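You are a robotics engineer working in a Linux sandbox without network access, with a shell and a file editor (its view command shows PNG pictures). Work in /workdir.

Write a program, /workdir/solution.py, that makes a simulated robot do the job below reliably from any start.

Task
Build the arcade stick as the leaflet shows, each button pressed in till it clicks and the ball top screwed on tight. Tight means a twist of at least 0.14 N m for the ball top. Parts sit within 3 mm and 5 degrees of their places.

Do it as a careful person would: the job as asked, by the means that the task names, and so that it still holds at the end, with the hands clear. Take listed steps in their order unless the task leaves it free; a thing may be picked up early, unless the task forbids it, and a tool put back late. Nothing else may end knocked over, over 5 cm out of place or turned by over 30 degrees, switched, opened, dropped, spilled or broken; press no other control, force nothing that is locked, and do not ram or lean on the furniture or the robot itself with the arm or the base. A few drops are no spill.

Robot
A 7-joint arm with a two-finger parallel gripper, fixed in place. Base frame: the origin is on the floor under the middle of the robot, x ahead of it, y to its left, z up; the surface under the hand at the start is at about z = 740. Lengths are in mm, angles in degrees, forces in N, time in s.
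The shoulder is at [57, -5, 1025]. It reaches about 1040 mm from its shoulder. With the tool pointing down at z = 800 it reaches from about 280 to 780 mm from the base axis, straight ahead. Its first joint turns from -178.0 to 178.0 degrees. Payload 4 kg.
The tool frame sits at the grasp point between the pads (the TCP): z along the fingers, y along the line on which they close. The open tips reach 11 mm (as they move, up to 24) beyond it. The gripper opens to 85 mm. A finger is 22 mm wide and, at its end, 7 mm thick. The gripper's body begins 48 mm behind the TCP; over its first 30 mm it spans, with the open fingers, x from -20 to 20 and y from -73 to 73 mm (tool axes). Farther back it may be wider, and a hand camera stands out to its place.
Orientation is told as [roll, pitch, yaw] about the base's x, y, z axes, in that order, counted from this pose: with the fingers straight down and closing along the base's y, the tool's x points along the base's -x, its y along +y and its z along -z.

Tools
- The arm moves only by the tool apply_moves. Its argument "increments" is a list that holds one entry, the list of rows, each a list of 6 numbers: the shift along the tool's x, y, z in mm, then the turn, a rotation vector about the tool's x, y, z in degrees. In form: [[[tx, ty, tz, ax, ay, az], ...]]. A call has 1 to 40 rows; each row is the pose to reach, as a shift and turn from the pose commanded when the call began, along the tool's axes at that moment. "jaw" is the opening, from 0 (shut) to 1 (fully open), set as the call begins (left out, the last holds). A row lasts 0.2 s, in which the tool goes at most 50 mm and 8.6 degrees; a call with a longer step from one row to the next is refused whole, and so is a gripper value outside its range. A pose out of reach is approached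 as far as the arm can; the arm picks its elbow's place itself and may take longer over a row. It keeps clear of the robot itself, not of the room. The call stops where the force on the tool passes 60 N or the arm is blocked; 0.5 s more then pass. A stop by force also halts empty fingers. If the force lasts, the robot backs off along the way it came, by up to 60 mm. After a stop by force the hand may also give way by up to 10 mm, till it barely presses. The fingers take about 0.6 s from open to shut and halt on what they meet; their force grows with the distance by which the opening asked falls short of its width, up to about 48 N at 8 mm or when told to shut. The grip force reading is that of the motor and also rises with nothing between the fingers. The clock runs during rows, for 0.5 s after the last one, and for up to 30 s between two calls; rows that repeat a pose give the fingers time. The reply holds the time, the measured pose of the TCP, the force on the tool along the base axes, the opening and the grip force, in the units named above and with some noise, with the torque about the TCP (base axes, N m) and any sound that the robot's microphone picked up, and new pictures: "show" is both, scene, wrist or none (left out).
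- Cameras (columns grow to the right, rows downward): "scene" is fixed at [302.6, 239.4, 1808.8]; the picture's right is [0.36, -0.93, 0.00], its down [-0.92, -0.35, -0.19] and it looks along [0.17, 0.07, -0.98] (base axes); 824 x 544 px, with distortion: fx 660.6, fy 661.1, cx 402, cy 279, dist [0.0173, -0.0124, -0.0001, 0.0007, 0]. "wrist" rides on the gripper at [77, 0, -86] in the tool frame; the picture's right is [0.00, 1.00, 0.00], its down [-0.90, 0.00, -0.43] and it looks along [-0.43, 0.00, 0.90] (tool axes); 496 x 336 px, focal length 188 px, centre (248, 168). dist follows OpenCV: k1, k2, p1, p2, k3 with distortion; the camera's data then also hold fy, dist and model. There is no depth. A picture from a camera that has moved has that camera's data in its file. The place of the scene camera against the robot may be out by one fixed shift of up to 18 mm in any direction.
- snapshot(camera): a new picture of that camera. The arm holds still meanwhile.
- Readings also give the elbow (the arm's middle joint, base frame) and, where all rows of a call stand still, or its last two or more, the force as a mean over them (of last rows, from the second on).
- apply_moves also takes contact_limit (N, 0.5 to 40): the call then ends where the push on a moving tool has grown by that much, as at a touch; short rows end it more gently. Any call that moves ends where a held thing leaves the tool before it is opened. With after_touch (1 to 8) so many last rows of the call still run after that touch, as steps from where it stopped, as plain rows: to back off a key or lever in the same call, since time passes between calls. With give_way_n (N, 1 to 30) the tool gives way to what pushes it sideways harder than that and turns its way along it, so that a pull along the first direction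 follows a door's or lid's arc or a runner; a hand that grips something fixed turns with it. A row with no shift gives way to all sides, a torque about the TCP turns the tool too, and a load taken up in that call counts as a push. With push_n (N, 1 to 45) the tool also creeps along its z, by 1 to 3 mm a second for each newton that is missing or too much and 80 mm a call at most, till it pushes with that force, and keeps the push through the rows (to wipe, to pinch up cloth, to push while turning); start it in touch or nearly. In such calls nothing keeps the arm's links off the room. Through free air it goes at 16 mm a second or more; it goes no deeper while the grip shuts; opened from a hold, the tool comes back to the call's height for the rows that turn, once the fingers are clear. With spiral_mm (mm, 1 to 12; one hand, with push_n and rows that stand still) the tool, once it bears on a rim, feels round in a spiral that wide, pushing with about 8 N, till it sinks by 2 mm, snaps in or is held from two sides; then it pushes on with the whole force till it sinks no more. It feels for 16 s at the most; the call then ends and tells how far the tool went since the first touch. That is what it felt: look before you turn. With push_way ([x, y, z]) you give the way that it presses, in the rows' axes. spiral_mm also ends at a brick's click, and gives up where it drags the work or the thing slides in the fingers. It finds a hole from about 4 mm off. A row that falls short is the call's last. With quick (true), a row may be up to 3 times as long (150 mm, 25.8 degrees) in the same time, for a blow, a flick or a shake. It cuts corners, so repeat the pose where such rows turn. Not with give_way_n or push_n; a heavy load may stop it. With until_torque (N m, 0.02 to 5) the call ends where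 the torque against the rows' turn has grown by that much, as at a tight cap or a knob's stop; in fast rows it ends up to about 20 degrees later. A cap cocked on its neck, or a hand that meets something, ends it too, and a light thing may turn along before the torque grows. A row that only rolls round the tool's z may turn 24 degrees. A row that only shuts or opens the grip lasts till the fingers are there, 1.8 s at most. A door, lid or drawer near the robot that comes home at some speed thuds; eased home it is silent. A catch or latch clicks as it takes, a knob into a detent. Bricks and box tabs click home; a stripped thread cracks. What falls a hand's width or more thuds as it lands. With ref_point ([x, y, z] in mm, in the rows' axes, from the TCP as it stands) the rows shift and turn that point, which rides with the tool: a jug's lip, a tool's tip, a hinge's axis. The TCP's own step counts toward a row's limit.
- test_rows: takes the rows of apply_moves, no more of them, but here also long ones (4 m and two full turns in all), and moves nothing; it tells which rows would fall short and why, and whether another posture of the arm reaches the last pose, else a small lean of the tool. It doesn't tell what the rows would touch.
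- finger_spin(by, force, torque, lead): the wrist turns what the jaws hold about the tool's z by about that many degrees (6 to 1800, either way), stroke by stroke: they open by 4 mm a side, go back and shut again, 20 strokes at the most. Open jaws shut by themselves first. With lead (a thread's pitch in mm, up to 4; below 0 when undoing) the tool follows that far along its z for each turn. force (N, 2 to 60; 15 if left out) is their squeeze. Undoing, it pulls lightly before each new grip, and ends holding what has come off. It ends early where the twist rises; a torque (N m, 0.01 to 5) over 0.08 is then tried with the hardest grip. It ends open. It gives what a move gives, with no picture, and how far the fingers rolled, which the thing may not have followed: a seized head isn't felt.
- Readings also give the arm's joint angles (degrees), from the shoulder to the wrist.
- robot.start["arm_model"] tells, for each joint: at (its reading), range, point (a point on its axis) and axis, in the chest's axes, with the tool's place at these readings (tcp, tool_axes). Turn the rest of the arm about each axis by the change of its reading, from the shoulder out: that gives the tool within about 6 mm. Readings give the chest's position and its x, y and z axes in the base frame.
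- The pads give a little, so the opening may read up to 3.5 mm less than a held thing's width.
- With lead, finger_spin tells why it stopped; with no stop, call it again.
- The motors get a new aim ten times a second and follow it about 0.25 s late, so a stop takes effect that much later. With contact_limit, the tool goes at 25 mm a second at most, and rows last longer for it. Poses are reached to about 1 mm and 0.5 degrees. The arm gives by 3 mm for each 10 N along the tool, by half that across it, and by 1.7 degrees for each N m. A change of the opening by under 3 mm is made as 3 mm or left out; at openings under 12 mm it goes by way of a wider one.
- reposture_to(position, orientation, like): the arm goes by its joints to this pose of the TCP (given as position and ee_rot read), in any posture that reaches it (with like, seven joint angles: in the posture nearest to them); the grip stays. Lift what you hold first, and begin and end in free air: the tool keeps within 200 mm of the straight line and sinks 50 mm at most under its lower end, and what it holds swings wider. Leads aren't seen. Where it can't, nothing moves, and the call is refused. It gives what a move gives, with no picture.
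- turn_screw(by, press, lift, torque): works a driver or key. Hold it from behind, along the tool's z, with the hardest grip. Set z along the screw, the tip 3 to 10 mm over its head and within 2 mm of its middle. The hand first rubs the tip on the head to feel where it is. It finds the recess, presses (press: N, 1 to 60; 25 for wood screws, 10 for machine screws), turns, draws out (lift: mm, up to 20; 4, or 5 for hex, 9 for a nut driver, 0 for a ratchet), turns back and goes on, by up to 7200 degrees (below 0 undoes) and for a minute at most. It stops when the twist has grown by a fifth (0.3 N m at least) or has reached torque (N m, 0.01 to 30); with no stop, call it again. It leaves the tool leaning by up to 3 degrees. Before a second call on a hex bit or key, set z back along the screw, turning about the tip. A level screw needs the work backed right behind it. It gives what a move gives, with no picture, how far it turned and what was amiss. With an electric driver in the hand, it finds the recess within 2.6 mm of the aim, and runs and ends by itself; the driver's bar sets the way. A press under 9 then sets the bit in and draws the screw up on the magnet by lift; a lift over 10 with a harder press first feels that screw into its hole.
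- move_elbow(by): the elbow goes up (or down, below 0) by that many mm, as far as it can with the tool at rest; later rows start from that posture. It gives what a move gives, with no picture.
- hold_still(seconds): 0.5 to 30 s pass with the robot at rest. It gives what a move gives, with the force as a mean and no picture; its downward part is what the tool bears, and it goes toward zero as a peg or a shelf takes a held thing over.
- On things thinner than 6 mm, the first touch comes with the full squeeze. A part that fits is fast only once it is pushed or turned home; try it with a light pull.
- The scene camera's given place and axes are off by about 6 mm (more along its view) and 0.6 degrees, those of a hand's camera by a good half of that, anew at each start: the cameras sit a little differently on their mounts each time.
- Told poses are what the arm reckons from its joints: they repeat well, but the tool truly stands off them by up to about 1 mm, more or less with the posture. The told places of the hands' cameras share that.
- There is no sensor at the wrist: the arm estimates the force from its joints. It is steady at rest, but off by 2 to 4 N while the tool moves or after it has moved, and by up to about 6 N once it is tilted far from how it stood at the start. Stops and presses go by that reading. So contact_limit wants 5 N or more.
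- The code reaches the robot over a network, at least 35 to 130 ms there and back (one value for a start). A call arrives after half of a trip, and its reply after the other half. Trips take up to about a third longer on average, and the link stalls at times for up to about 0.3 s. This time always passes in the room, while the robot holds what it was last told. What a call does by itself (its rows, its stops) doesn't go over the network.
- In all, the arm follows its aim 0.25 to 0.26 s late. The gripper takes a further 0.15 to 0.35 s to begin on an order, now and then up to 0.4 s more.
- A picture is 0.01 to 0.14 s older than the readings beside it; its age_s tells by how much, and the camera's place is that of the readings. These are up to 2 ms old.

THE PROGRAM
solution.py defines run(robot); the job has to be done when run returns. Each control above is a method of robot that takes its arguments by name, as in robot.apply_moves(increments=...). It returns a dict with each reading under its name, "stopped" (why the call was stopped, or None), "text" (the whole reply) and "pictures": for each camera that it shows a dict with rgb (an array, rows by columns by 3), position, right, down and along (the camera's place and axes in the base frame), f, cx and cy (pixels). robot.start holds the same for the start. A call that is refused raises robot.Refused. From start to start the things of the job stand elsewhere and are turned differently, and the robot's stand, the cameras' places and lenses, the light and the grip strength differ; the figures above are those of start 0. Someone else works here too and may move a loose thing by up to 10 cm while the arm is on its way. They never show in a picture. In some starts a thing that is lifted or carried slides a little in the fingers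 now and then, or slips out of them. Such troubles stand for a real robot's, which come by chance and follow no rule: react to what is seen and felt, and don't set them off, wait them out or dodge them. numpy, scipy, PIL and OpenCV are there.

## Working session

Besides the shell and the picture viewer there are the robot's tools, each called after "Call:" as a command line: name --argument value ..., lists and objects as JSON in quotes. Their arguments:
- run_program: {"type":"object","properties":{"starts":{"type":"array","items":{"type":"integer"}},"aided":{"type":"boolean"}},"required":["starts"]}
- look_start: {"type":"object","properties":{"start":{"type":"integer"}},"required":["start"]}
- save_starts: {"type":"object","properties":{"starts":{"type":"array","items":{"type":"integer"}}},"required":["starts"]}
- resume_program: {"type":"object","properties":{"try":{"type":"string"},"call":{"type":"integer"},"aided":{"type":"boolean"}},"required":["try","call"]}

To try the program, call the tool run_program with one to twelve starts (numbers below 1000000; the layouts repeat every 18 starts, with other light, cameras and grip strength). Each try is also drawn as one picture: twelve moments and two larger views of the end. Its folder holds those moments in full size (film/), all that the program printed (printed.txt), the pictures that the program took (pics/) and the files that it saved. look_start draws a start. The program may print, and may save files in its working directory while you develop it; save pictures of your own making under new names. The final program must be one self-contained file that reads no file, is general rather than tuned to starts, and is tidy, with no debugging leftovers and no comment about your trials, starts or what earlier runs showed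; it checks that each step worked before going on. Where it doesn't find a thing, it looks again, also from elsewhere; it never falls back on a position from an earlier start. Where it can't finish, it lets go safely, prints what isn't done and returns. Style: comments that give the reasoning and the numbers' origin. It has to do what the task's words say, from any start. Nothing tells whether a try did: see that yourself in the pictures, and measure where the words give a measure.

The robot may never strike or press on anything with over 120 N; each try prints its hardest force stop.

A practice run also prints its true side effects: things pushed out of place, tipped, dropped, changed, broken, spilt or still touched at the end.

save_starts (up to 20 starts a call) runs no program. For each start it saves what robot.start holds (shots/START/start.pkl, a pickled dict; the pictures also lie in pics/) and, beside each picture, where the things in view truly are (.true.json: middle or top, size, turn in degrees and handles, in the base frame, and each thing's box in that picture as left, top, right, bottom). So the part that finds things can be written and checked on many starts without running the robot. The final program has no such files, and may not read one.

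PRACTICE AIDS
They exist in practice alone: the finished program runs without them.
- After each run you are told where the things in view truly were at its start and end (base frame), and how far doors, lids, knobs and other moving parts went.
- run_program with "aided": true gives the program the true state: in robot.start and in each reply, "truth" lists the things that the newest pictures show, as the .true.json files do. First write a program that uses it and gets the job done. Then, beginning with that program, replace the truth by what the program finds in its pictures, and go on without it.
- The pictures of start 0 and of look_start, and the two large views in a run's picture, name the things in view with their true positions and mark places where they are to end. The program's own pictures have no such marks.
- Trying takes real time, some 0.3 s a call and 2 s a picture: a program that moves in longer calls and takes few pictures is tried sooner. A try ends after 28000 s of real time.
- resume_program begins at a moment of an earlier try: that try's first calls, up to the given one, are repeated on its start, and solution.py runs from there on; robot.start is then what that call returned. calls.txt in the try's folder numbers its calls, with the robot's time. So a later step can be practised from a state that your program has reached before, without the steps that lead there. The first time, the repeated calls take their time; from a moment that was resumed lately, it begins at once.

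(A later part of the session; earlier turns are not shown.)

Call:
run_program --starts '[133,135,198,199,200,202,205,209,211,213,214,215]' --aided true

```text
start 133: the program ran to its end; ended at 907 s after 326 calls; force stops 0; side effects: none; picture: runs/029_start133/film.png
truly, at the start (base frame, mm): arcade stick case middle [396.0, 354.0, 784.0], turned -45.0 degrees; shaft sleeve middle [547.0, 393.0, 753.0], turned -120.0 degrees; dust washer middle [244.0, 643.0, 762.0], turned -49.0 degrees; red button middle [630.0, 202.0, 752.0], turned 74.0 degrees; yellow button middle [561.0, 90.0, 752.0], turned -5.0 degrees; green button middle [324.0, 195.0, 752.0], turned 130.0 degrees; blue button middle [457.0, 97.0, 752.0], turned 65.0 degrees; green button middle [220.0, 303.0, 752.0], turned 98.0 degrees; blue button middle [503.0, 186.0, 752.0], turned -137.0 degrees; red button middle [367.0, 146.0, 752.0], turned -29.0 degrees; yellow button middle [652.0, 389.0, 752.0], turned 106.0 degrees; white button middle [168.0, 462.0, 752.0], turned -53.0 degrees; white button middle [102.0, 450.0, 752.0], turned -12.0 degrees; white button middle [467.0, 564.0, 752.0], turned 139.0 degrees; ball top middle [46.0, 535.0, 757.0], turned 134.0 degrees
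truly, at the end (base frame, mm): arcade stick case middle [396.0, 354.0, 784.0], turned -45.0 degrees; dust washer middle [322.0, 410.0, 793.0], turned -17.0 degrees; red button middle [424.0, 292.0, 787.0], turned 55.0 degrees; yellow button middle [446.0, 261.0, 787.0], turned 76.0 degrees; green button middle [453.0, 322.0, 787.0], turned 76.0 degrees; blue button middle [397.0, 319.0, 787.0], turned 163.0 degrees; green button middle [361.0, 335.0, 787.0], turned 90.0 degrees; blue button middle [476.0, 291.0, 787.0], turned -138.0 degrees; red button middle [390.0, 365.0, 787.0], turned -1.0 degrees; yellow button middle [426.0, 349.0, 787.0], turned 101.0 degrees; white button middle [491.0, 360.0, 787.0], turned -146.0 degrees; white button middle [518.0, 333.0, 787.0], turned -112.0 degrees; white button middle [465.0, 387.0, 787.0], turned 121.0 degrees; ball top middle [322.0, 410.0, 836.0], turned 82.0 degrees; leaflet middle [701.0, 549.0, 873.0], turned -47.0 degrees; peg block middle [244.0, 643.0, 752.0], turned -49.0 degrees
157 button 9 (blue): the part slipped out of the fingers
270 the ball top: the ball part is no longer where it was
326 The arcade stick is built.

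start 135: the program ran to its end; ended at 780 s after 246 calls; force stops 0; side effects: none; picture: runs/029_start135/film.png
truly, at the start (base frame, mm): arcade stick case middle [436.0, 380.0, 784.0], turned 53.0 degrees; shaft sleeve middle [208.0, 577.0, 753.0], turned -70.0 degrees; dust washer middle [212.0, 690.0, 762.0], turned -34.0 degrees; red button middle [611.0, 320.0, 752.0], turned 139.0 degrees; yellow button middle [722.0, 241.0, 752.0], turned 62.0 degrees; green button middle [637.0, 57.0, 752.0], turned -115.0 degrees; blue button middle [531.0, 158.0, 752.0], turned -48.0 degrees; green button middle [568.0, 215.0, 752.0], turned -59.0 degrees; blue button middle [473.0, 191.0, 752.0], turned -135.0 degrees; red button middle [644.0, 203.0, 752.0], turned 134.0 degrees; yellow button middle [584.0, 139.0, 752.0], turned 127.0 degrees; white button middle [368.0, 537.0, 752.0], turned -99.0 degrees; white button middle [84.0, 599.0, 752.0], turned 136.0 degrees; white button middle [435.0, 720.0, 752.0], turned 166.0 degrees; ball top middle [66.0, 671.0, 757.0], turned -130.0 degrees
truly, at the end (base frame, mm): arcade stick case middle [436.0, 379.0, 784.0], turned 53.0 degrees; shaft sleeve middle [390.0, 299.0, 805.0], turned -100.0 degrees; dust washer middle [391.0, 299.0, 793.0], turned -73.0 degrees; red button middle [426.0, 372.0, 787.0], turned 154.0 degrees; yellow button middle [521.0, 442.0, 787.0], turned 53.0 degrees; green button middle [459.0, 347.0, 787.0], turned -118.0 degrees; blue button middle [470.0, 385.0, 787.0], turned 37.0 degrees; green button middle [459.0, 441.0, 787.0], turned -29.0 degrees; blue button middle [487.0, 467.0, 787.0], turned -69.0 degrees; red button middle [493.0, 415.0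, 787.0], turned 134.0 degrees; yellow button middle [437.0, 410.0, 787.0], turned 158.0 degrees; white button middle [393.0, 443.0, 787.0], turned -174.0 degrees; white button middle [439.0, 503.0, 787.0], turned 100.0 degrees; white button middle [416.0, 473.0, 787.0], turned 167.0 degrees; ball top middle [390.0, 299.0, 836.0], turned -172.0 degrees; leaflet middle [728.0, 598.0, 873.0], turned -37.0 degrees
246 The arcade stick is built.

start 198: the program ran to its end; ended at 820 s after 277 calls; force stops 0; side effects: none; picture: runs/029_start198/film.png
truly, at the start (base frame, mm): arcade stick case middle [431.0, 389.0, 784.0], turned -45.0 degrees; shaft sleeve middle [300.0, 571.0, 753.0], turned -16.0 degrees; dust washer middle [200.0, 605.0, 762.0], turned -34.0 degrees; red button middle [649.0, 252.0, 752.0], turned -152.0 degrees; yellow button middle [598.0, 150.0, 752.0], turned -161.0 degrees; green button middle [300.0, 298.0, 752.0], turned -178.0 degrees; blue button middle [610.0, 430.0, 752.0], turned -131.0 degrees; green button middle [710.0, 65.0, 752.0], turned 45.0 degrees; blue button middle [562.0, 228.0, 752.0], turned 105.0 degrees; red button middle [662.0, 90.0, 752.0], turned 37.0 degrees; yellow button middle [480.0, 170.0, 752.0], turned -42.0 degrees; white button middle [64.0, 520.0, 752.0], turned -131.0 degrees; white button middle [358.0, 666.0, 752.0], turned -122.0 degrees; white button middle [227.0, 373.0, 752.0], turned -79.0 degrees; ball top middle [267.0, 697.0, 757.0], turned -1.0 degrees
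truly, at the end (base frame, mm): arcade stick case middle [431.0, 389.0, 784.0], turned -45.0 degrees; shaft sleeve middle [358.0, 445.0, 805.0], turned -29.0 degrees; dust washer middle [357.0, 446.0, 793.0], turned -49.0 degrees; red button middle [425.0, 400.0, 787.0], turned -121.0 degrees; yellow button middle [481.0, 296.0, 787.0], turned -83.0 degrees; green button middle [488.0, 357.0, 787.0], turned -120.0 degrees; blue button middle [511.0, 326.0, 787.0], turned 161.0 degrees; green button middle [396.0, 371.0, 787.0], turned 89.0 degrees; blue button middle [432.0, 354.0, 787.0], turned 126.0 degrees; red button middle [459.0, 327.0, 787.0], turned 147.0 degrees; yellow button middle [462.0, 384.0, 787.0], turned -109.0 degrees; white button middle [553.0, 368.0, 787.0], turned 129.0 degrees; white button middle [527.0, 395.0, 787.0], turned 157.0 degrees; white button middle [500.0, 422.0, 787.0], turned -97.0 degrees; ball top middle [358.0, 446.0, 836.0], turned -16.0 degrees; peg block middle [200.0, 605.0, 752.0], turned -34.0 degrees
277 The arcade stick is built.

start 199: the program ran to its end; ended at 966 s after 340 calls; force stops 0; side effects: none; picture: runs/029_start199/film.png
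truly, at the start (base frame, mm): arcade stick case middle [431.0, 531.0, 784.0], turned -45.0 degrees; shaft sleeve middle [279.0, 863.0, 753.0], turned 99.0 degrees; dust washer middle [249.0, 799.0, 762.0], turned -42.0 degrees; red button middle [530.0, 641.0, 752.0], turned -122.0 degrees; yellow button middle [281.0, 447.0, 752.0], turned 67.0 degrees; green button middle [643.0, 247.0, 752.0], turned -95.0 degrees; blue button middle [662.0, 384.0, 752.0], turned -124.0 degrees; green button middle [691.0, 294.0, 752.0], turned -126.0 degrees; blue button middle [500.0, 264.0, 752.0], turned 87.0 degrees; red button middle [540.0, 350.0, 752.0], turned -85.0 degrees; yellow button middle [608.0, 418.0, 752.0], turned 4.0 degrees; white button middle [263.0, 655.0, 752.0], turned 40.0 degrees; white button middle [228.0, 612.0, 752.0], turned -154.0 degrees; white button middle [433.0, 792.0, 752.0], turned 94.0 degrees; ball top middle [200.0, 721.0, 757.0], turned 53.0 degrees
truly, at the end (base frame, mm): arcade stick case middle [431.0, 531.0, 784.0], turned -45.0 degrees; dust washer middle [358.0, 586.0, 793.0], turned -59.0 degrees; red button middle [425.0, 542.0, 787.0], turned -116.0 degrees; yellow button middle [462.0, 526.0, 787.0], turned 8.0 degrees; green button middle [488.0, 499.0, 787.0], turned -4.0 degrees; blue button middle [511.0, 468.0, 787.0], turned -55.0 degrees; green button middle [396.0, 512.0, 787.0], turned -92.0 degrees; blue button middle [432.0, 496.0, 787.0], turned 57.0 degrees; red button middle [459.0, 469.0, 787.0], turned -49.0 degrees; yellow button middle [481.0, 438.0, 787.0], turned 103.0 degrees; white button middle [500.0, 564.0, 787.0], turned -18.0 degrees; white button middle [527.0, 537.0, 787.0], turned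 -155.0 degrees; white button middle [553.0, 510.0, 787.0], turned 54.0 degrees; ball top middle [358.0, 587.0, 836.0], turned 39.0 degrees; leaflet middle [687.0, 777.0, 873.0], turned -36.0 degrees; peg block middle [249.0, 799.0, 752.0], turned -42.0 degrees
57 button 3 (white): the part slipped out of the fingers
78 button 3 (white): the white part did not lie as it seemed to
229 button 10 (red): the fingers missed the red part
340 The arcade stick is built.

start 200: the program ran to its end; ended at 811 s after 269 calls; force stops 0; side effects: none; picture: runs/029_start200/film.png
truly, at the start (base frame, mm): arcade stick case middle [396.0, 424.0, 784.0], turned -45.0 degrees; shaft sleeve middle [336.0, 680.0, 753.0], turned 63.0 degrees; dust washer middle [224.0, 656.0, 762.0], turned -57.0 degrees; red button middle [590.0, 181.0, 752.0], turned 6.0 degrees; yellow button middle [717.0, 305.0, 752.0], turned -6.0 degrees; green button middle [627.0, 389.0, 752.0], turned 152.0 degrees; blue button middle [499.0, 530.0, 752.0], turned -159.0 degrees; green button middle [520.0, 201.0, 752.0], turned -92.0 degrees; blue button middle [735.0, 233.0, 752.0], turned 69.0 degrees; red button middle [602.0, 321.0, 752.0], turned 8.0 degrees; yellow button middle [494.0, 101.0, 752.0], turned -139.0 degrees; white button middle [342.0, 272.0, 752.0], turned -165.0 degrees; white button middle [291.0, 322.0, 752.0], turned 108.0 degrees; white button middle [66.0, 543.0, 752.0], turned 172.0 degrees; ball top middle [120.0, 730.0, 757.0], turned -35.0 degrees; peg block middle [224.0, 656.0, 752.0], turned -57.0 degrees
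truly, at the end (base frame, mm): arcade stick case middle [395.0, 424.0, 784.0], turned -45.0 degrees; dust washer middle [320.0, 479.0, 793.0], turned -84.0 degrees; red button middle [423.0, 362.0, 787.0], turned -12.0 degrees; yellow button middle [446.0, 331.0, 787.0], turned 63.0 degrees; green button middle [453.0, 392.0, 787.0], turned 102.0 degrees; blue button middle [476.0, 361.0, 787.0], turned -109.0 degrees; green button middle [360.0, 405.0, 787.0], turned -56.0 degrees; blue button middle [396.0, 389.0, 787.0], turned 58.0 degrees; red button middle [390.0, 435.0, 787.0], turned 37.0 degrees; yellow button middle [426.0, 419.0, 787.0], turned -144.0 degrees; white button middle [491.0, 430.0, 787.0], turned 138.0 degrees; white button middle [464.0, 457.0, 787.0], turned 107.0 degrees; white button middle [518.0, 404.0, 787.0], turned 66.0 degrees; ball top middle [321.0, 480.0, 836.0], turned -90.0 degrees; peg block middle [224.0, 656.0, 752.0], turned -57.0 degrees; leaflet middle [556.0, 736.0, 873.0], turned -38.0 degrees
269 The arcade stick is built.

start 202: the program ran to its end; ended at 832 s after 285 calls; force stops 0; side effects: none; picture: runs/029_start202/film.png
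truly, at the start (base frame, mm): arcade stick case middle [502.0, 389.0, 784.0], turned -45.0 degrees; shaft sleeve middle [140.0, 570.0, 753.0], turned 105.0 degrees; dust washer middle [318.0, 615.0, 762.0], turned -45.0 degrees; red button middle [598.0, 187.0, 752.0], turned -36.0 degrees; yellow button middle [668.0, 237.0, 752.0], turned -28.0 degrees; green button middle [819.0, 186.0, 752.0], turned 74.0 degrees; blue button middle [358.0, 328.0, 752.0], turned -163.0 degrees; green button middle [796.0, 125.0, 752.0], turned -147.0 degrees; blue button middle [601.0, 77.0, 752.0], turned 134.0 degrees; red button middle [753.0, 33.0, 752.0], turned -127.0 degrees; yellow button middle [680.0, 136.0, 752.0], turned 8.0 degrees; white button middle [638.0, 483.0, 752.0], turned 45.0 degrees; white button middle [442.0, 624.0, 752.0], turned -81.0 degrees; white button middle [198.0, 593.0, 752.0], turned -144.0 degrees; ball top middle [314.0, 535.0, 757.0], turned -48.0 degrees
truly, at the end (base frame, mm): arcade stick case middle [502.0, 389.0, 784.0], turned -45.0 degrees; shaft sleeve middle [429.0, 445.0, 805.0], turned 62.0 degrees; dust washer middle [429.0, 445.0, 793.0], turned -64.0 degrees; red button middle [496.0, 400.0, 787.0], turned 5.0 degrees; yellow button middle [532.0, 384.0, 787.0], turned -41.0 degrees; green button middle [559.0, 357.0, 787.0], turned 47.0 degrees; blue button middle [582.0, 326.0, 787.0], turned 121.0 degrees; green button middle [466.0, 370.0, 787.0], turned -11.0 degrees; blue button middle [502.0, 354.0, 787.0], turned 133.0 degrees; red button middle [529.0, 327.0, 787.0], turned -131.0 degrees; yellow button middle [552.0, 296.0, 787.0], turned 87.0 degrees; white button middle [570.0, 422.0, 787.0], turned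 39.0 degrees; white button middle [597.0, 395.0, 787.0], turned -147.0 degrees; white button middle [624.0, 368.0, 787.0], turned 122.0 degrees; ball top middle [428.0, 446.0, 836.0], turned -56.0 degrees; leaflet middle [711.0, 623.0, 873.0], turned -42.0 degrees
146 button 8 (green): the part slipped out of the fingers
162 button 8 (green): the part slipped out of the fingers
285 The arcade stick is built.

start 205: the program ran to its end; ended at 752 s after 256 calls; force stops 0; side effects: none; picture: runs/029_start205/film.png
truly, at the start (base frame, mm): arcade stick case middle [396.0, 354.0, 784.0], turned -45.0 degrees; shaft sleeve middle [547.0, 393.0, 753.0], turned -120.0 degrees; dust washer middle [244.0, 643.0, 762.0], turned -49.0 degrees; red button middle [630.0, 202.0, 752.0], turned 74.0 degrees; yellow button middle [561.0, 90.0, 752.0], turned -5.0 degrees; green button middle [324.0, 195.0, 752.0], turned 130.0 degrees; blue button middle [457.0, 97.0, 752.0], turned 65.0 degrees; green button middle [220.0, 303.0, 752.0], turned 98.0 degrees; blue button middle [503.0, 186.0, 752.0], turned -137.0 degrees; red button middle [367.0, 146.0, 752.0], turned -29.0 degrees; yellow button middle [652.0, 389.0, 752.0], turned 106.0 degrees; white button middle [168.0, 462.0, 752.0], turned -53.0 degrees; white button middle [102.0, 450.0, 752.0], turned -12.0 degrees; white button middle [467.0, 564.0, 752.0], turned 139.0 degrees; ball top middle [46.0, 535.0, 757.0], turned 134.0 degrees
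truly, at the end (base frame, mm): arcade stick case middle [361.0, 384.0, 784.0], turned -45.0 degrees; dust washer middle [288.0, 439.0, 793.0], turned -62.0 degrees; red button middle [388.0, 322.0, 787.0], turned -37.0 degrees; yellow button middle [411.0, 291.0, 787.0], turned 79.0 degrees; green button middle [325.0, 365.0, 787.0], turned 141.0 degrees; blue button middle [361.0, 349.0, 787.0], turned 67.0 degrees; green button middle [418.0, 352.0, 787.0], turned 24.0 degrees; blue button middle [441.0, 321.0, 787.0], turned -54.0 degrees; red button middle [355.0, 395.0, 787.0], turned 4.0 degrees; yellow button middle [391.0, 379.0, 787.0], turned 102.0 degrees; white button middle [429.0, 417.0, 787.0], turned -121.0 degrees; white button middle [483.0, 364.0, 787.0], turned -112.0 degrees; white button middle [456.0, 390.0, 787.0], turned 70.0 degrees; ball top middle [287.0, 440.0, 836.0], turned 112.0 degrees; peg block middle [244.0, 643.0, 752.0], turned -49.0 degrees; leaflet middle [701.0, 549.0, 873.0], turned -47.0 degrees
256 The arcade stick is built.

start 209: the program ran to its end; ended at 914 s after 304 calls; force stops 0; side effects: none; picture: runs/029_start209/film.png
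truly, at the start (base frame, mm): arcade stick case middle [361.0, 389.0, 784.0], turned -45.0 degrees; shaft sleeve middle [233.0, 518.0, 753.0], turned -111.0 degrees; dust washer middle [217.0, 685.0, 762.0], turned -6.0 degrees; red button middle [532.0, 191.0, 752.0], turned 74.0 degrees; yellow button middle [597.0, 314.0, 752.0], turned -82.0 degrees; green button middle [648.0, 10.0, 752.0], turned 164.0 degrees; blue button middle [691.0, 168.0, 752.0], turned -7.0 degrees; green button middle [472.0, 107.0, 752.0], turned 23.0 degrees; blue button middle [349.0, 187.0, 752.0], turned -20.0 degrees; red button middle [598.0, 58.0, 752.0], turned -6.0 degrees; yellow button middle [641.0, 243.0, 752.0], turned -164.0 degrees; white button middle [272.0, 254.0, 752.0], turned 83.0 degrees; white button middle [44.0, 657.0, 752.0], turned -52.0 degrees; white button middle [135.0, 560.0, 752.0], turned -175.0 degrees; ball top middle [130.0, 765.0, 756.0], turned 31.0 degrees; peg block middle [217.0, 685.0, 752.0], turned -6.0 degrees
truly, at the end (base frame, mm): arcade stick case middle [361.0, 388.0, 784.0], turned -45.0 degrees; dust washer middle [287.0, 444.0, 793.0], turned -22.0 degrees; red button middle [355.0, 399.0, 787.0], turned 110.0 degrees; yellow button middle [391.0, 383.0, 787.0], turned -114.0 degrees; green button middle [325.0, 370.0, 787.0], turned -136.0 degrees; blue button middle [361.0, 353.0, 787.0], turned -19.0 degrees; green button middle [418.0, 355.0, 787.0], turned -6.0 degrees; blue button middle [440.0, 324.0, 787.0], turned 44.0 degrees; red button middle [388.0, 326.0, 787.0], turned -11.0 degrees; yellow button middle [410.0, 295.0, 787.0], turned -108.0 degrees; white button middle [429.0, 420.0, 787.0], turned 79.0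 degrees; white button middle [483.0, 366.0, 787.0], turned -163.0 degrees; white button middle [456.0, 393.0, 787.0], turned 87.0 degrees; ball top middle [288.0, 445.0, 836.0], turned -155.0 degrees; leaflet middle [579.0, 582.0, 873.0], turned -42.0 degrees; peg block middle [217.0, 685.0, 752.0], turned -6.0 degrees
54 button 3 (white): the fingers missed the white part
304 The arcade stick is built.

start 211: the program ran to its end; ended at 796 s after 274 calls; force stops 0; side effects: none; picture: runs/029_start211/film.png
truly, at the start (base frame, mm): arcade stick case middle [502.0, 460.0, 784.0], turned -45.0 degrees; shaft sleeve middle [177.0, 685.0, 753.0], turned -153.0 degrees; dust washer middle [314.0, 672.0, 762.0], turned -47.0 degrees; red button middle [678.0, 136.0, 752.0], turned -170.0 degrees; yellow button middle [612.0, 584.0, 752.0], turned 15.0 degrees; green button middle [490.0, 253.0, 752.0], turned 95.0 degrees; blue button middle [702.0, 72.0, 752.0], turned 49.0 degrees; green button middle [789.0, 315.0, 752.0], turned 146.0 degrees; blue button middle [670.0, 338.0, 752.0], turned 101.0 degrees; red button middle [574.0, 187.0, 752.0], turned 130.0 degrees; yellow button middle [662.0, 513.0, 752.0], turned -30.0 degrees; white button middle [543.0, 648.0, 752.0], turned -170.0 degrees; white button middle [422.0, 695.0, 752.0], turned 177.0 degrees; white button middle [304.0, 557.0, 752.0], turned 174.0 degrees; ball top middle [344.0, 757.0, 757.0], turned 128.0 degrees
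truly, at the end (base frame, mm): arcade stick case middle [502.0, 460.0, 784.0], turned -45.0 degrees; shaft sleeve middle [429.0, 516.0, 805.0], turned 180.0 degrees; dust washer middle [429.0, 515.0, 793.0], turned -69.0 degrees; red button middle [530.0, 398.0, 787.0], turned -94.0 degrees; yellow button middle [532.0, 455.0, 787.0], turned -18.0 degrees; green button middle [559.0, 428.0, 787.0], turned 40.0 degrees; blue button middle [582.0, 397.0, 787.0], turned 140.0 degrees; green button middle [467.0, 441.0, 787.0], turned 164.0 degrees; blue button middle [503.0, 425.0, 787.0], turned 108.0 degrees; red button middle [496.0, 471.0, 787.0], turned 156.0 degrees; yellow button middle [552.0, 367.0, 787.0], turned 22.0 degrees; white button middle [624.0, 439.0, 787.0], turned -136.0 degrees; white button middle [597.0, 466.0, 787.0], turned 175.0 degrees; white button middle [570.0, 493.0, 787.0], turned 124.0 degrees; ball top middle [428.0, 516.0, 836.0], turned 70.0 degrees; peg block middle [314.0, 672.0, 752.0], turned -47.0 degrees
10 button 1 (white): the white part is no longer where it was
274 The arcade stick is built.

start 213: the program ran to its end; ended at 737 s after 251 calls; force stops 0; side effects: none; picture: runs/029_start213/film.png
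truly, at the start (base frame, mm): arcade stick case middle [537.0, 354.0, 784.0], turned -45.0 degrees; shaft sleeve middle [261.0, 463.0, 753.0], turned 74.0 degrees; dust washer middle [389.0, 586.0, 762.0], turned -48.0 degrees; red button middle [572.0, 100.0, 752.0], turned 102.0 degrees; yellow button middle [778.0, 229.0, 752.0], turned -118.0 degrees; green button middle [756.0, 109.0, 752.0], turned -132.0 degrees; blue button middle [590.0, 523.0, 752.0], turned 82.0 degrees; green button middle [669.0, 35.0, 752.0], turned 36.0 degrees; blue button middle [637.0, 138.0, 752.0], turned -1.0 degrees; red button middle [796.0, -17.0, 752.0], turned -54.0 degrees; yellow button middle [863.0, 74.0, 752.0], turned 53.0 degrees; white button middle [316.0, 512.0, 752.0], turned 137.0 degrees; white button middle [538.0, 617.0, 752.0], turned 119.0 degrees; white button middle [422.0, 716.0, 752.0], turned -57.0 degrees; ball top middle [232.0, 646.0, 757.0], turned 13.0 degrees; peg block middle [389.0, 586.0, 752.0], turned -48.0 degrees
truly, at the end (base frame, mm): arcade stick case middle [537.0, 354.0, 784.0], turned -45.0 degrees; dust washer middle [463.0, 410.0, 793.0], turned -63.0 degrees; red button middle [531.0, 365.0, 787.0], turned 121.0 degrees; yellow button middle [568.0, 349.0, 787.0], turned -135.0 degrees; green button middle [594.0, 322.0, 787.0], turned -158.0 degrees; blue button middle [617.0, 291.0, 787.0], turned 8.0 degrees; green button middle [502.0, 335.0, 787.0], turned 71.0 degrees; blue button middle [538.0, 319.0, 787.0], turned 2.0 degrees; red button middle [565.0, 292.0, 787.0], turned 37.0 degrees; yellow button middle [587.0, 261.0, 787.0], turned 31.0 degrees; white button middle [659.0, 333.0, 787.0], turned 66.0 degrees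; white button middle [606.0, 387.0, 787.0], turned 94.0 degrees; white button middle [633.0, 360.0, 787.0], turned -59.0 degrees; ball top middle [464.0, 410.0, 836.0], turned -15.0 degrees; peg block middle [389.0, 586.0, 752.0], turned -48.0 degrees; leaflet middle [779.0, 615.0, 873.0], turned -50.0 degrees
251 The arcade stick is built.

start 214: the program ran to its end; ended at 734 s after 242 calls; force stops 0; side effects: none; picture: runs/029_start214/film.png
truly, at the start (base frame, mm): arcade stick case middle [446.0, 408.0, 784.0], turned -33.0 degrees; shaft sleeve middle [111.0, 680.0, 753.0], turned 174.0 degrees; dust washer middle [262.0, 686.0, 762.0], turned -56.0 degrees; red button middle [526.0, 194.0, 752.0], turned -13.0 degrees; yellow button middle [572.0, 142.0, 752.0], turned 123.0 degrees; green button middle [626.0, 495.0, 752.0], turned -34.0 degrees; blue button middle [704.0, 227.0, 752.0], turned 129.0 degrees; green button middle [643.0, 92.0, 752.0], turned -32.0 degrees; blue button middle [708.0, 71.0, 752.0], turned 70.0 degrees; red button middle [669.0, 281.0, 752.0], turned 86.0 degrees; yellow button middle [618.0, 192.0, 752.0], turned 103.0 degrees; white button middle [243.0, 544.0, 752.0], turned 32.0 degrees; white button middle [357.0, 723.0, 752.0], turned 23.0 degrees; white button middle [200.0, 604.0, 752.0], turned -50.0 degrees; ball top middle [139.0, 545.0, 757.0], turned -69.0 degrees
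truly, at the end (base frame, mm): arcade stick case middle [446.0, 409.0, 784.0], turned -33.0 degrees; shaft sleeve middle [363.0, 449.0, 805.0], turned 148.0 degrees; dust washer middle [363.0, 448.0, 793.0], turned -78.0 degrees; red button middle [438.0, 418.0, 787.0], turned -21.0 degrees; yellow button middle [514.0, 328.0, 787.0], turned -152.0 degrees; green button middle [509.0, 389.0, 787.0], turned -80.0 degrees; blue button middle [537.0, 363.0, 787.0], turned 102.0 degrees; green button middle [415.0, 383.0, 787.0], turned 11.0 degrees; blue button middle [454.0, 375.0, 787.0], turned 78.0 degrees; red button middle [486.0, 354.0, 787.0], turned 160.0 degrees; yellow button middle [477.0, 410.0, 787.0], turned 106.0 degrees; white button middle [506.0, 455.0, 787.0], turned 5.0 degrees; white button middle [570.0, 413.0, 787.0], turned -33.0 degrees; white button middle [538.0, 434.0, 787.0], turned -121.0 degrees; ball top middle [363.0, 449.0, 836.0], turned -87.0 degrees; leaflet middle [668.0, 703.0, 873.0], turned -57.0 degrees
242 The arcade stick is built.

start 215: the program ran to its end; ended at 807 s after 273 calls; force stops 0; side effects: none; picture: runs/029_start215/film.png
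truly, at the start (base frame, mm): arcade stick case middle [502.0, 389.0, 784.0], turned -45.0 degrees; shaft sleeve middle [158.0, 520.0, 753.0], turned 163.0 degrees; dust washer middle [272.0, 565.0, 762.0], turned -12.0 degrees; red button middle [801.0, 126.0, 752.0], turned 177.0 degrees; yellow button middle [506.0, 191.0, 752.0], turned -148.0 degrees; green button middle [767.0, 196.0, 752.0], turned -172.0 degrees; blue button middle [640.0, 221.0, 752.0], turned -103.0 degrees; green button middle [791.0, 324.0, 752.0], turned -40.0 degrees; blue button middle [688.0, 154.0, 752.0], turned -4.0 degrees; red button middle [770.0, 59.0, 752.0], turned -87.0 degrees; yellow button middle [697.0, 298.0, 752.0], turned 57.0 degrees; white button middle [407.0, 262.0, 752.0], turned -129.0 degrees; white button middle [413.0, 656.0, 752.0], turned 105.0 degrees; white button middle [204.0, 457.0, 752.0], turned -44.0 degrees; ball top middle [193.0, 705.0, 757.0], turned -80.0 degrees
truly, at the end (base frame, mm): arcade stick case middle [502.0, 389.0, 784.0], turned -45.0 degrees; shaft sleeve middle [429.0, 446.0, 805.0], turned 127.0 degrees; dust washer middle [429.0, 446.0, 793.0], turned -29.0 degrees; red button middle [497.0, 400.0, 787.0], turned -146.0 degrees; yellow button middle [533.0, 384.0, 787.0], turned -179.0 degrees; green button middle [467.0, 371.0, 787.0], turned -142.0 degrees; blue button middle [582.0, 326.0, 787.0], turned -155.0 degrees; green button middle [560.0, 357.0, 787.0], turned -78.0 degrees; blue button middle [503.0, 354.0, 787.0], turned -18.0 degrees; red button middle [530.0, 328.0, 787.0], turned 2.0 degrees; yellow button middle [552.0, 296.0, 787.0], turned 168.0 degrees; white button middle [571.0, 422.0, 787.0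], turned -122.0 degrees; white button middle [598.0, 395.0, 787.0], turned 30.0 degrees; white button middle [625.0, 368.0, 787.0], turned -106.0 degrees; ball top middle [429.0, 446.0, 836.0], turned -102.0 degrees; leaflet middle [688.0, 652.0, 873.0], turned -56.0 degrees
53 button 3 (white): the white part is no longer where it was
273 The arcade stick is built.
```

```bash
cd /workdir && ls && cat dev/mk.sh && wc -l src/*.py && ./py dev/chk.py 029
```

```text
dev
pics
py
runs
shots
solution.py
src
start0
#!/bin/sh
cd /workdir; cat src/a_head.py src/b_see.py src/c_world.py src/d_arm.py src/e_job.py > dev/sol.py
cat dev/sol.py "$@" > solution.py
python -c "import ast;ast.parse(open('/workdir/solution.py').read())"
  171 src/a_head.py
  481 src/b_see.py
  220 src/c_world.py
  167 src/d_arm.py
  756 src/e_job.py
 1795 total
29_start133 True btn z [-5] tilt 0 [('shaft', 1, 13, 0), ('dust ', 1, 1, 0), ('ball ', 1, 44, 0)] {'aside': 4, 'search': 2, 'push45': 1}
29_start135 True btn z [-5] tilt 0 [('shaft', 1, 13, 0), ('dust ', 1, 1, 0), ('ball ', 1, 44, 0)] {'push45': 1}
29_start198 True btn z [-5] tilt 0 [('shaft', 1, 13, 0), ('dust ', 1, 1, 0), ('ball ', 1, 44, 0)] {'spiral put_in': 1, 'aside': 1}
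29_start199 True btn z [-5] tilt 0 [('shaft', 1, 13, 0), ('dust ', 2, 1, 0), ('ball ', 1, 44, 0)] {'spiral put_in': 2, 'aside': 4, 'search': 3, 'push45': 4}
29_start200 True btn z [-5] tilt 0 [('shaft', 1, 13, 0), ('dust ', 2, 1, 0), ('ball ', 1, 44, 0)] {'spiral put_in': 2, 'aside': 1, 'push45': 3}
29_start202 True btn z [-5] tilt 0 [('shaft', 1, 13, 0), ('dust ', 1, 1, 0), ('ball ', 1, 44, 0)] {'spiral put_in': 1, 'search': 1, 'push45': 2}
29_start205 True btn z [-5] tilt 0 [('shaft', 1, 13, 0), ('dust ', 2, 1, 0), ('ball ', 1, 44, 0)] {'spiral put_in': 2, 'push45': 1}
29_start209 True btn z [-5] tilt 0 [('shaft', 1, 13, 0), ('dust ', 1, 1, 0), ('ball ', 1, 44, 0)] {'spiral put_in': 1, 'aside': 3, 'push45': 3}
29_start211 True btn z [-5] tilt 0 [('shaft', 1, 13, 0), ('dust ', 2, 1, 0), ('ball ', 1, 44, 0)] {'spiral put_in': 1, 'aside': 1, 'search': 1, 'push45': 3}
29_start213 True btn z [-5] tilt 0 [('shaft', 1, 13, 0), ('dust ', 1, 1, 0), ('ball ', 1, 44, 0)] {'push45': 3}
29_start214 True btn z [-5] tilt 0 [('shaft', 1, 13, 0), ('dust ', 1, 1, 0), ('ball ', 1, 44, 0)] {'spiral put_in': 1, 'push45': 1}
29_start215 True btn z [-5] tilt 0 [('shaft', 1, 13, 0), ('dust ', 1, 1, 0), ('ball ', 1, 44, 0)] {'spiral put_in': 3, 'aside': 1, 'search': 1, 'push45': 2}
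```

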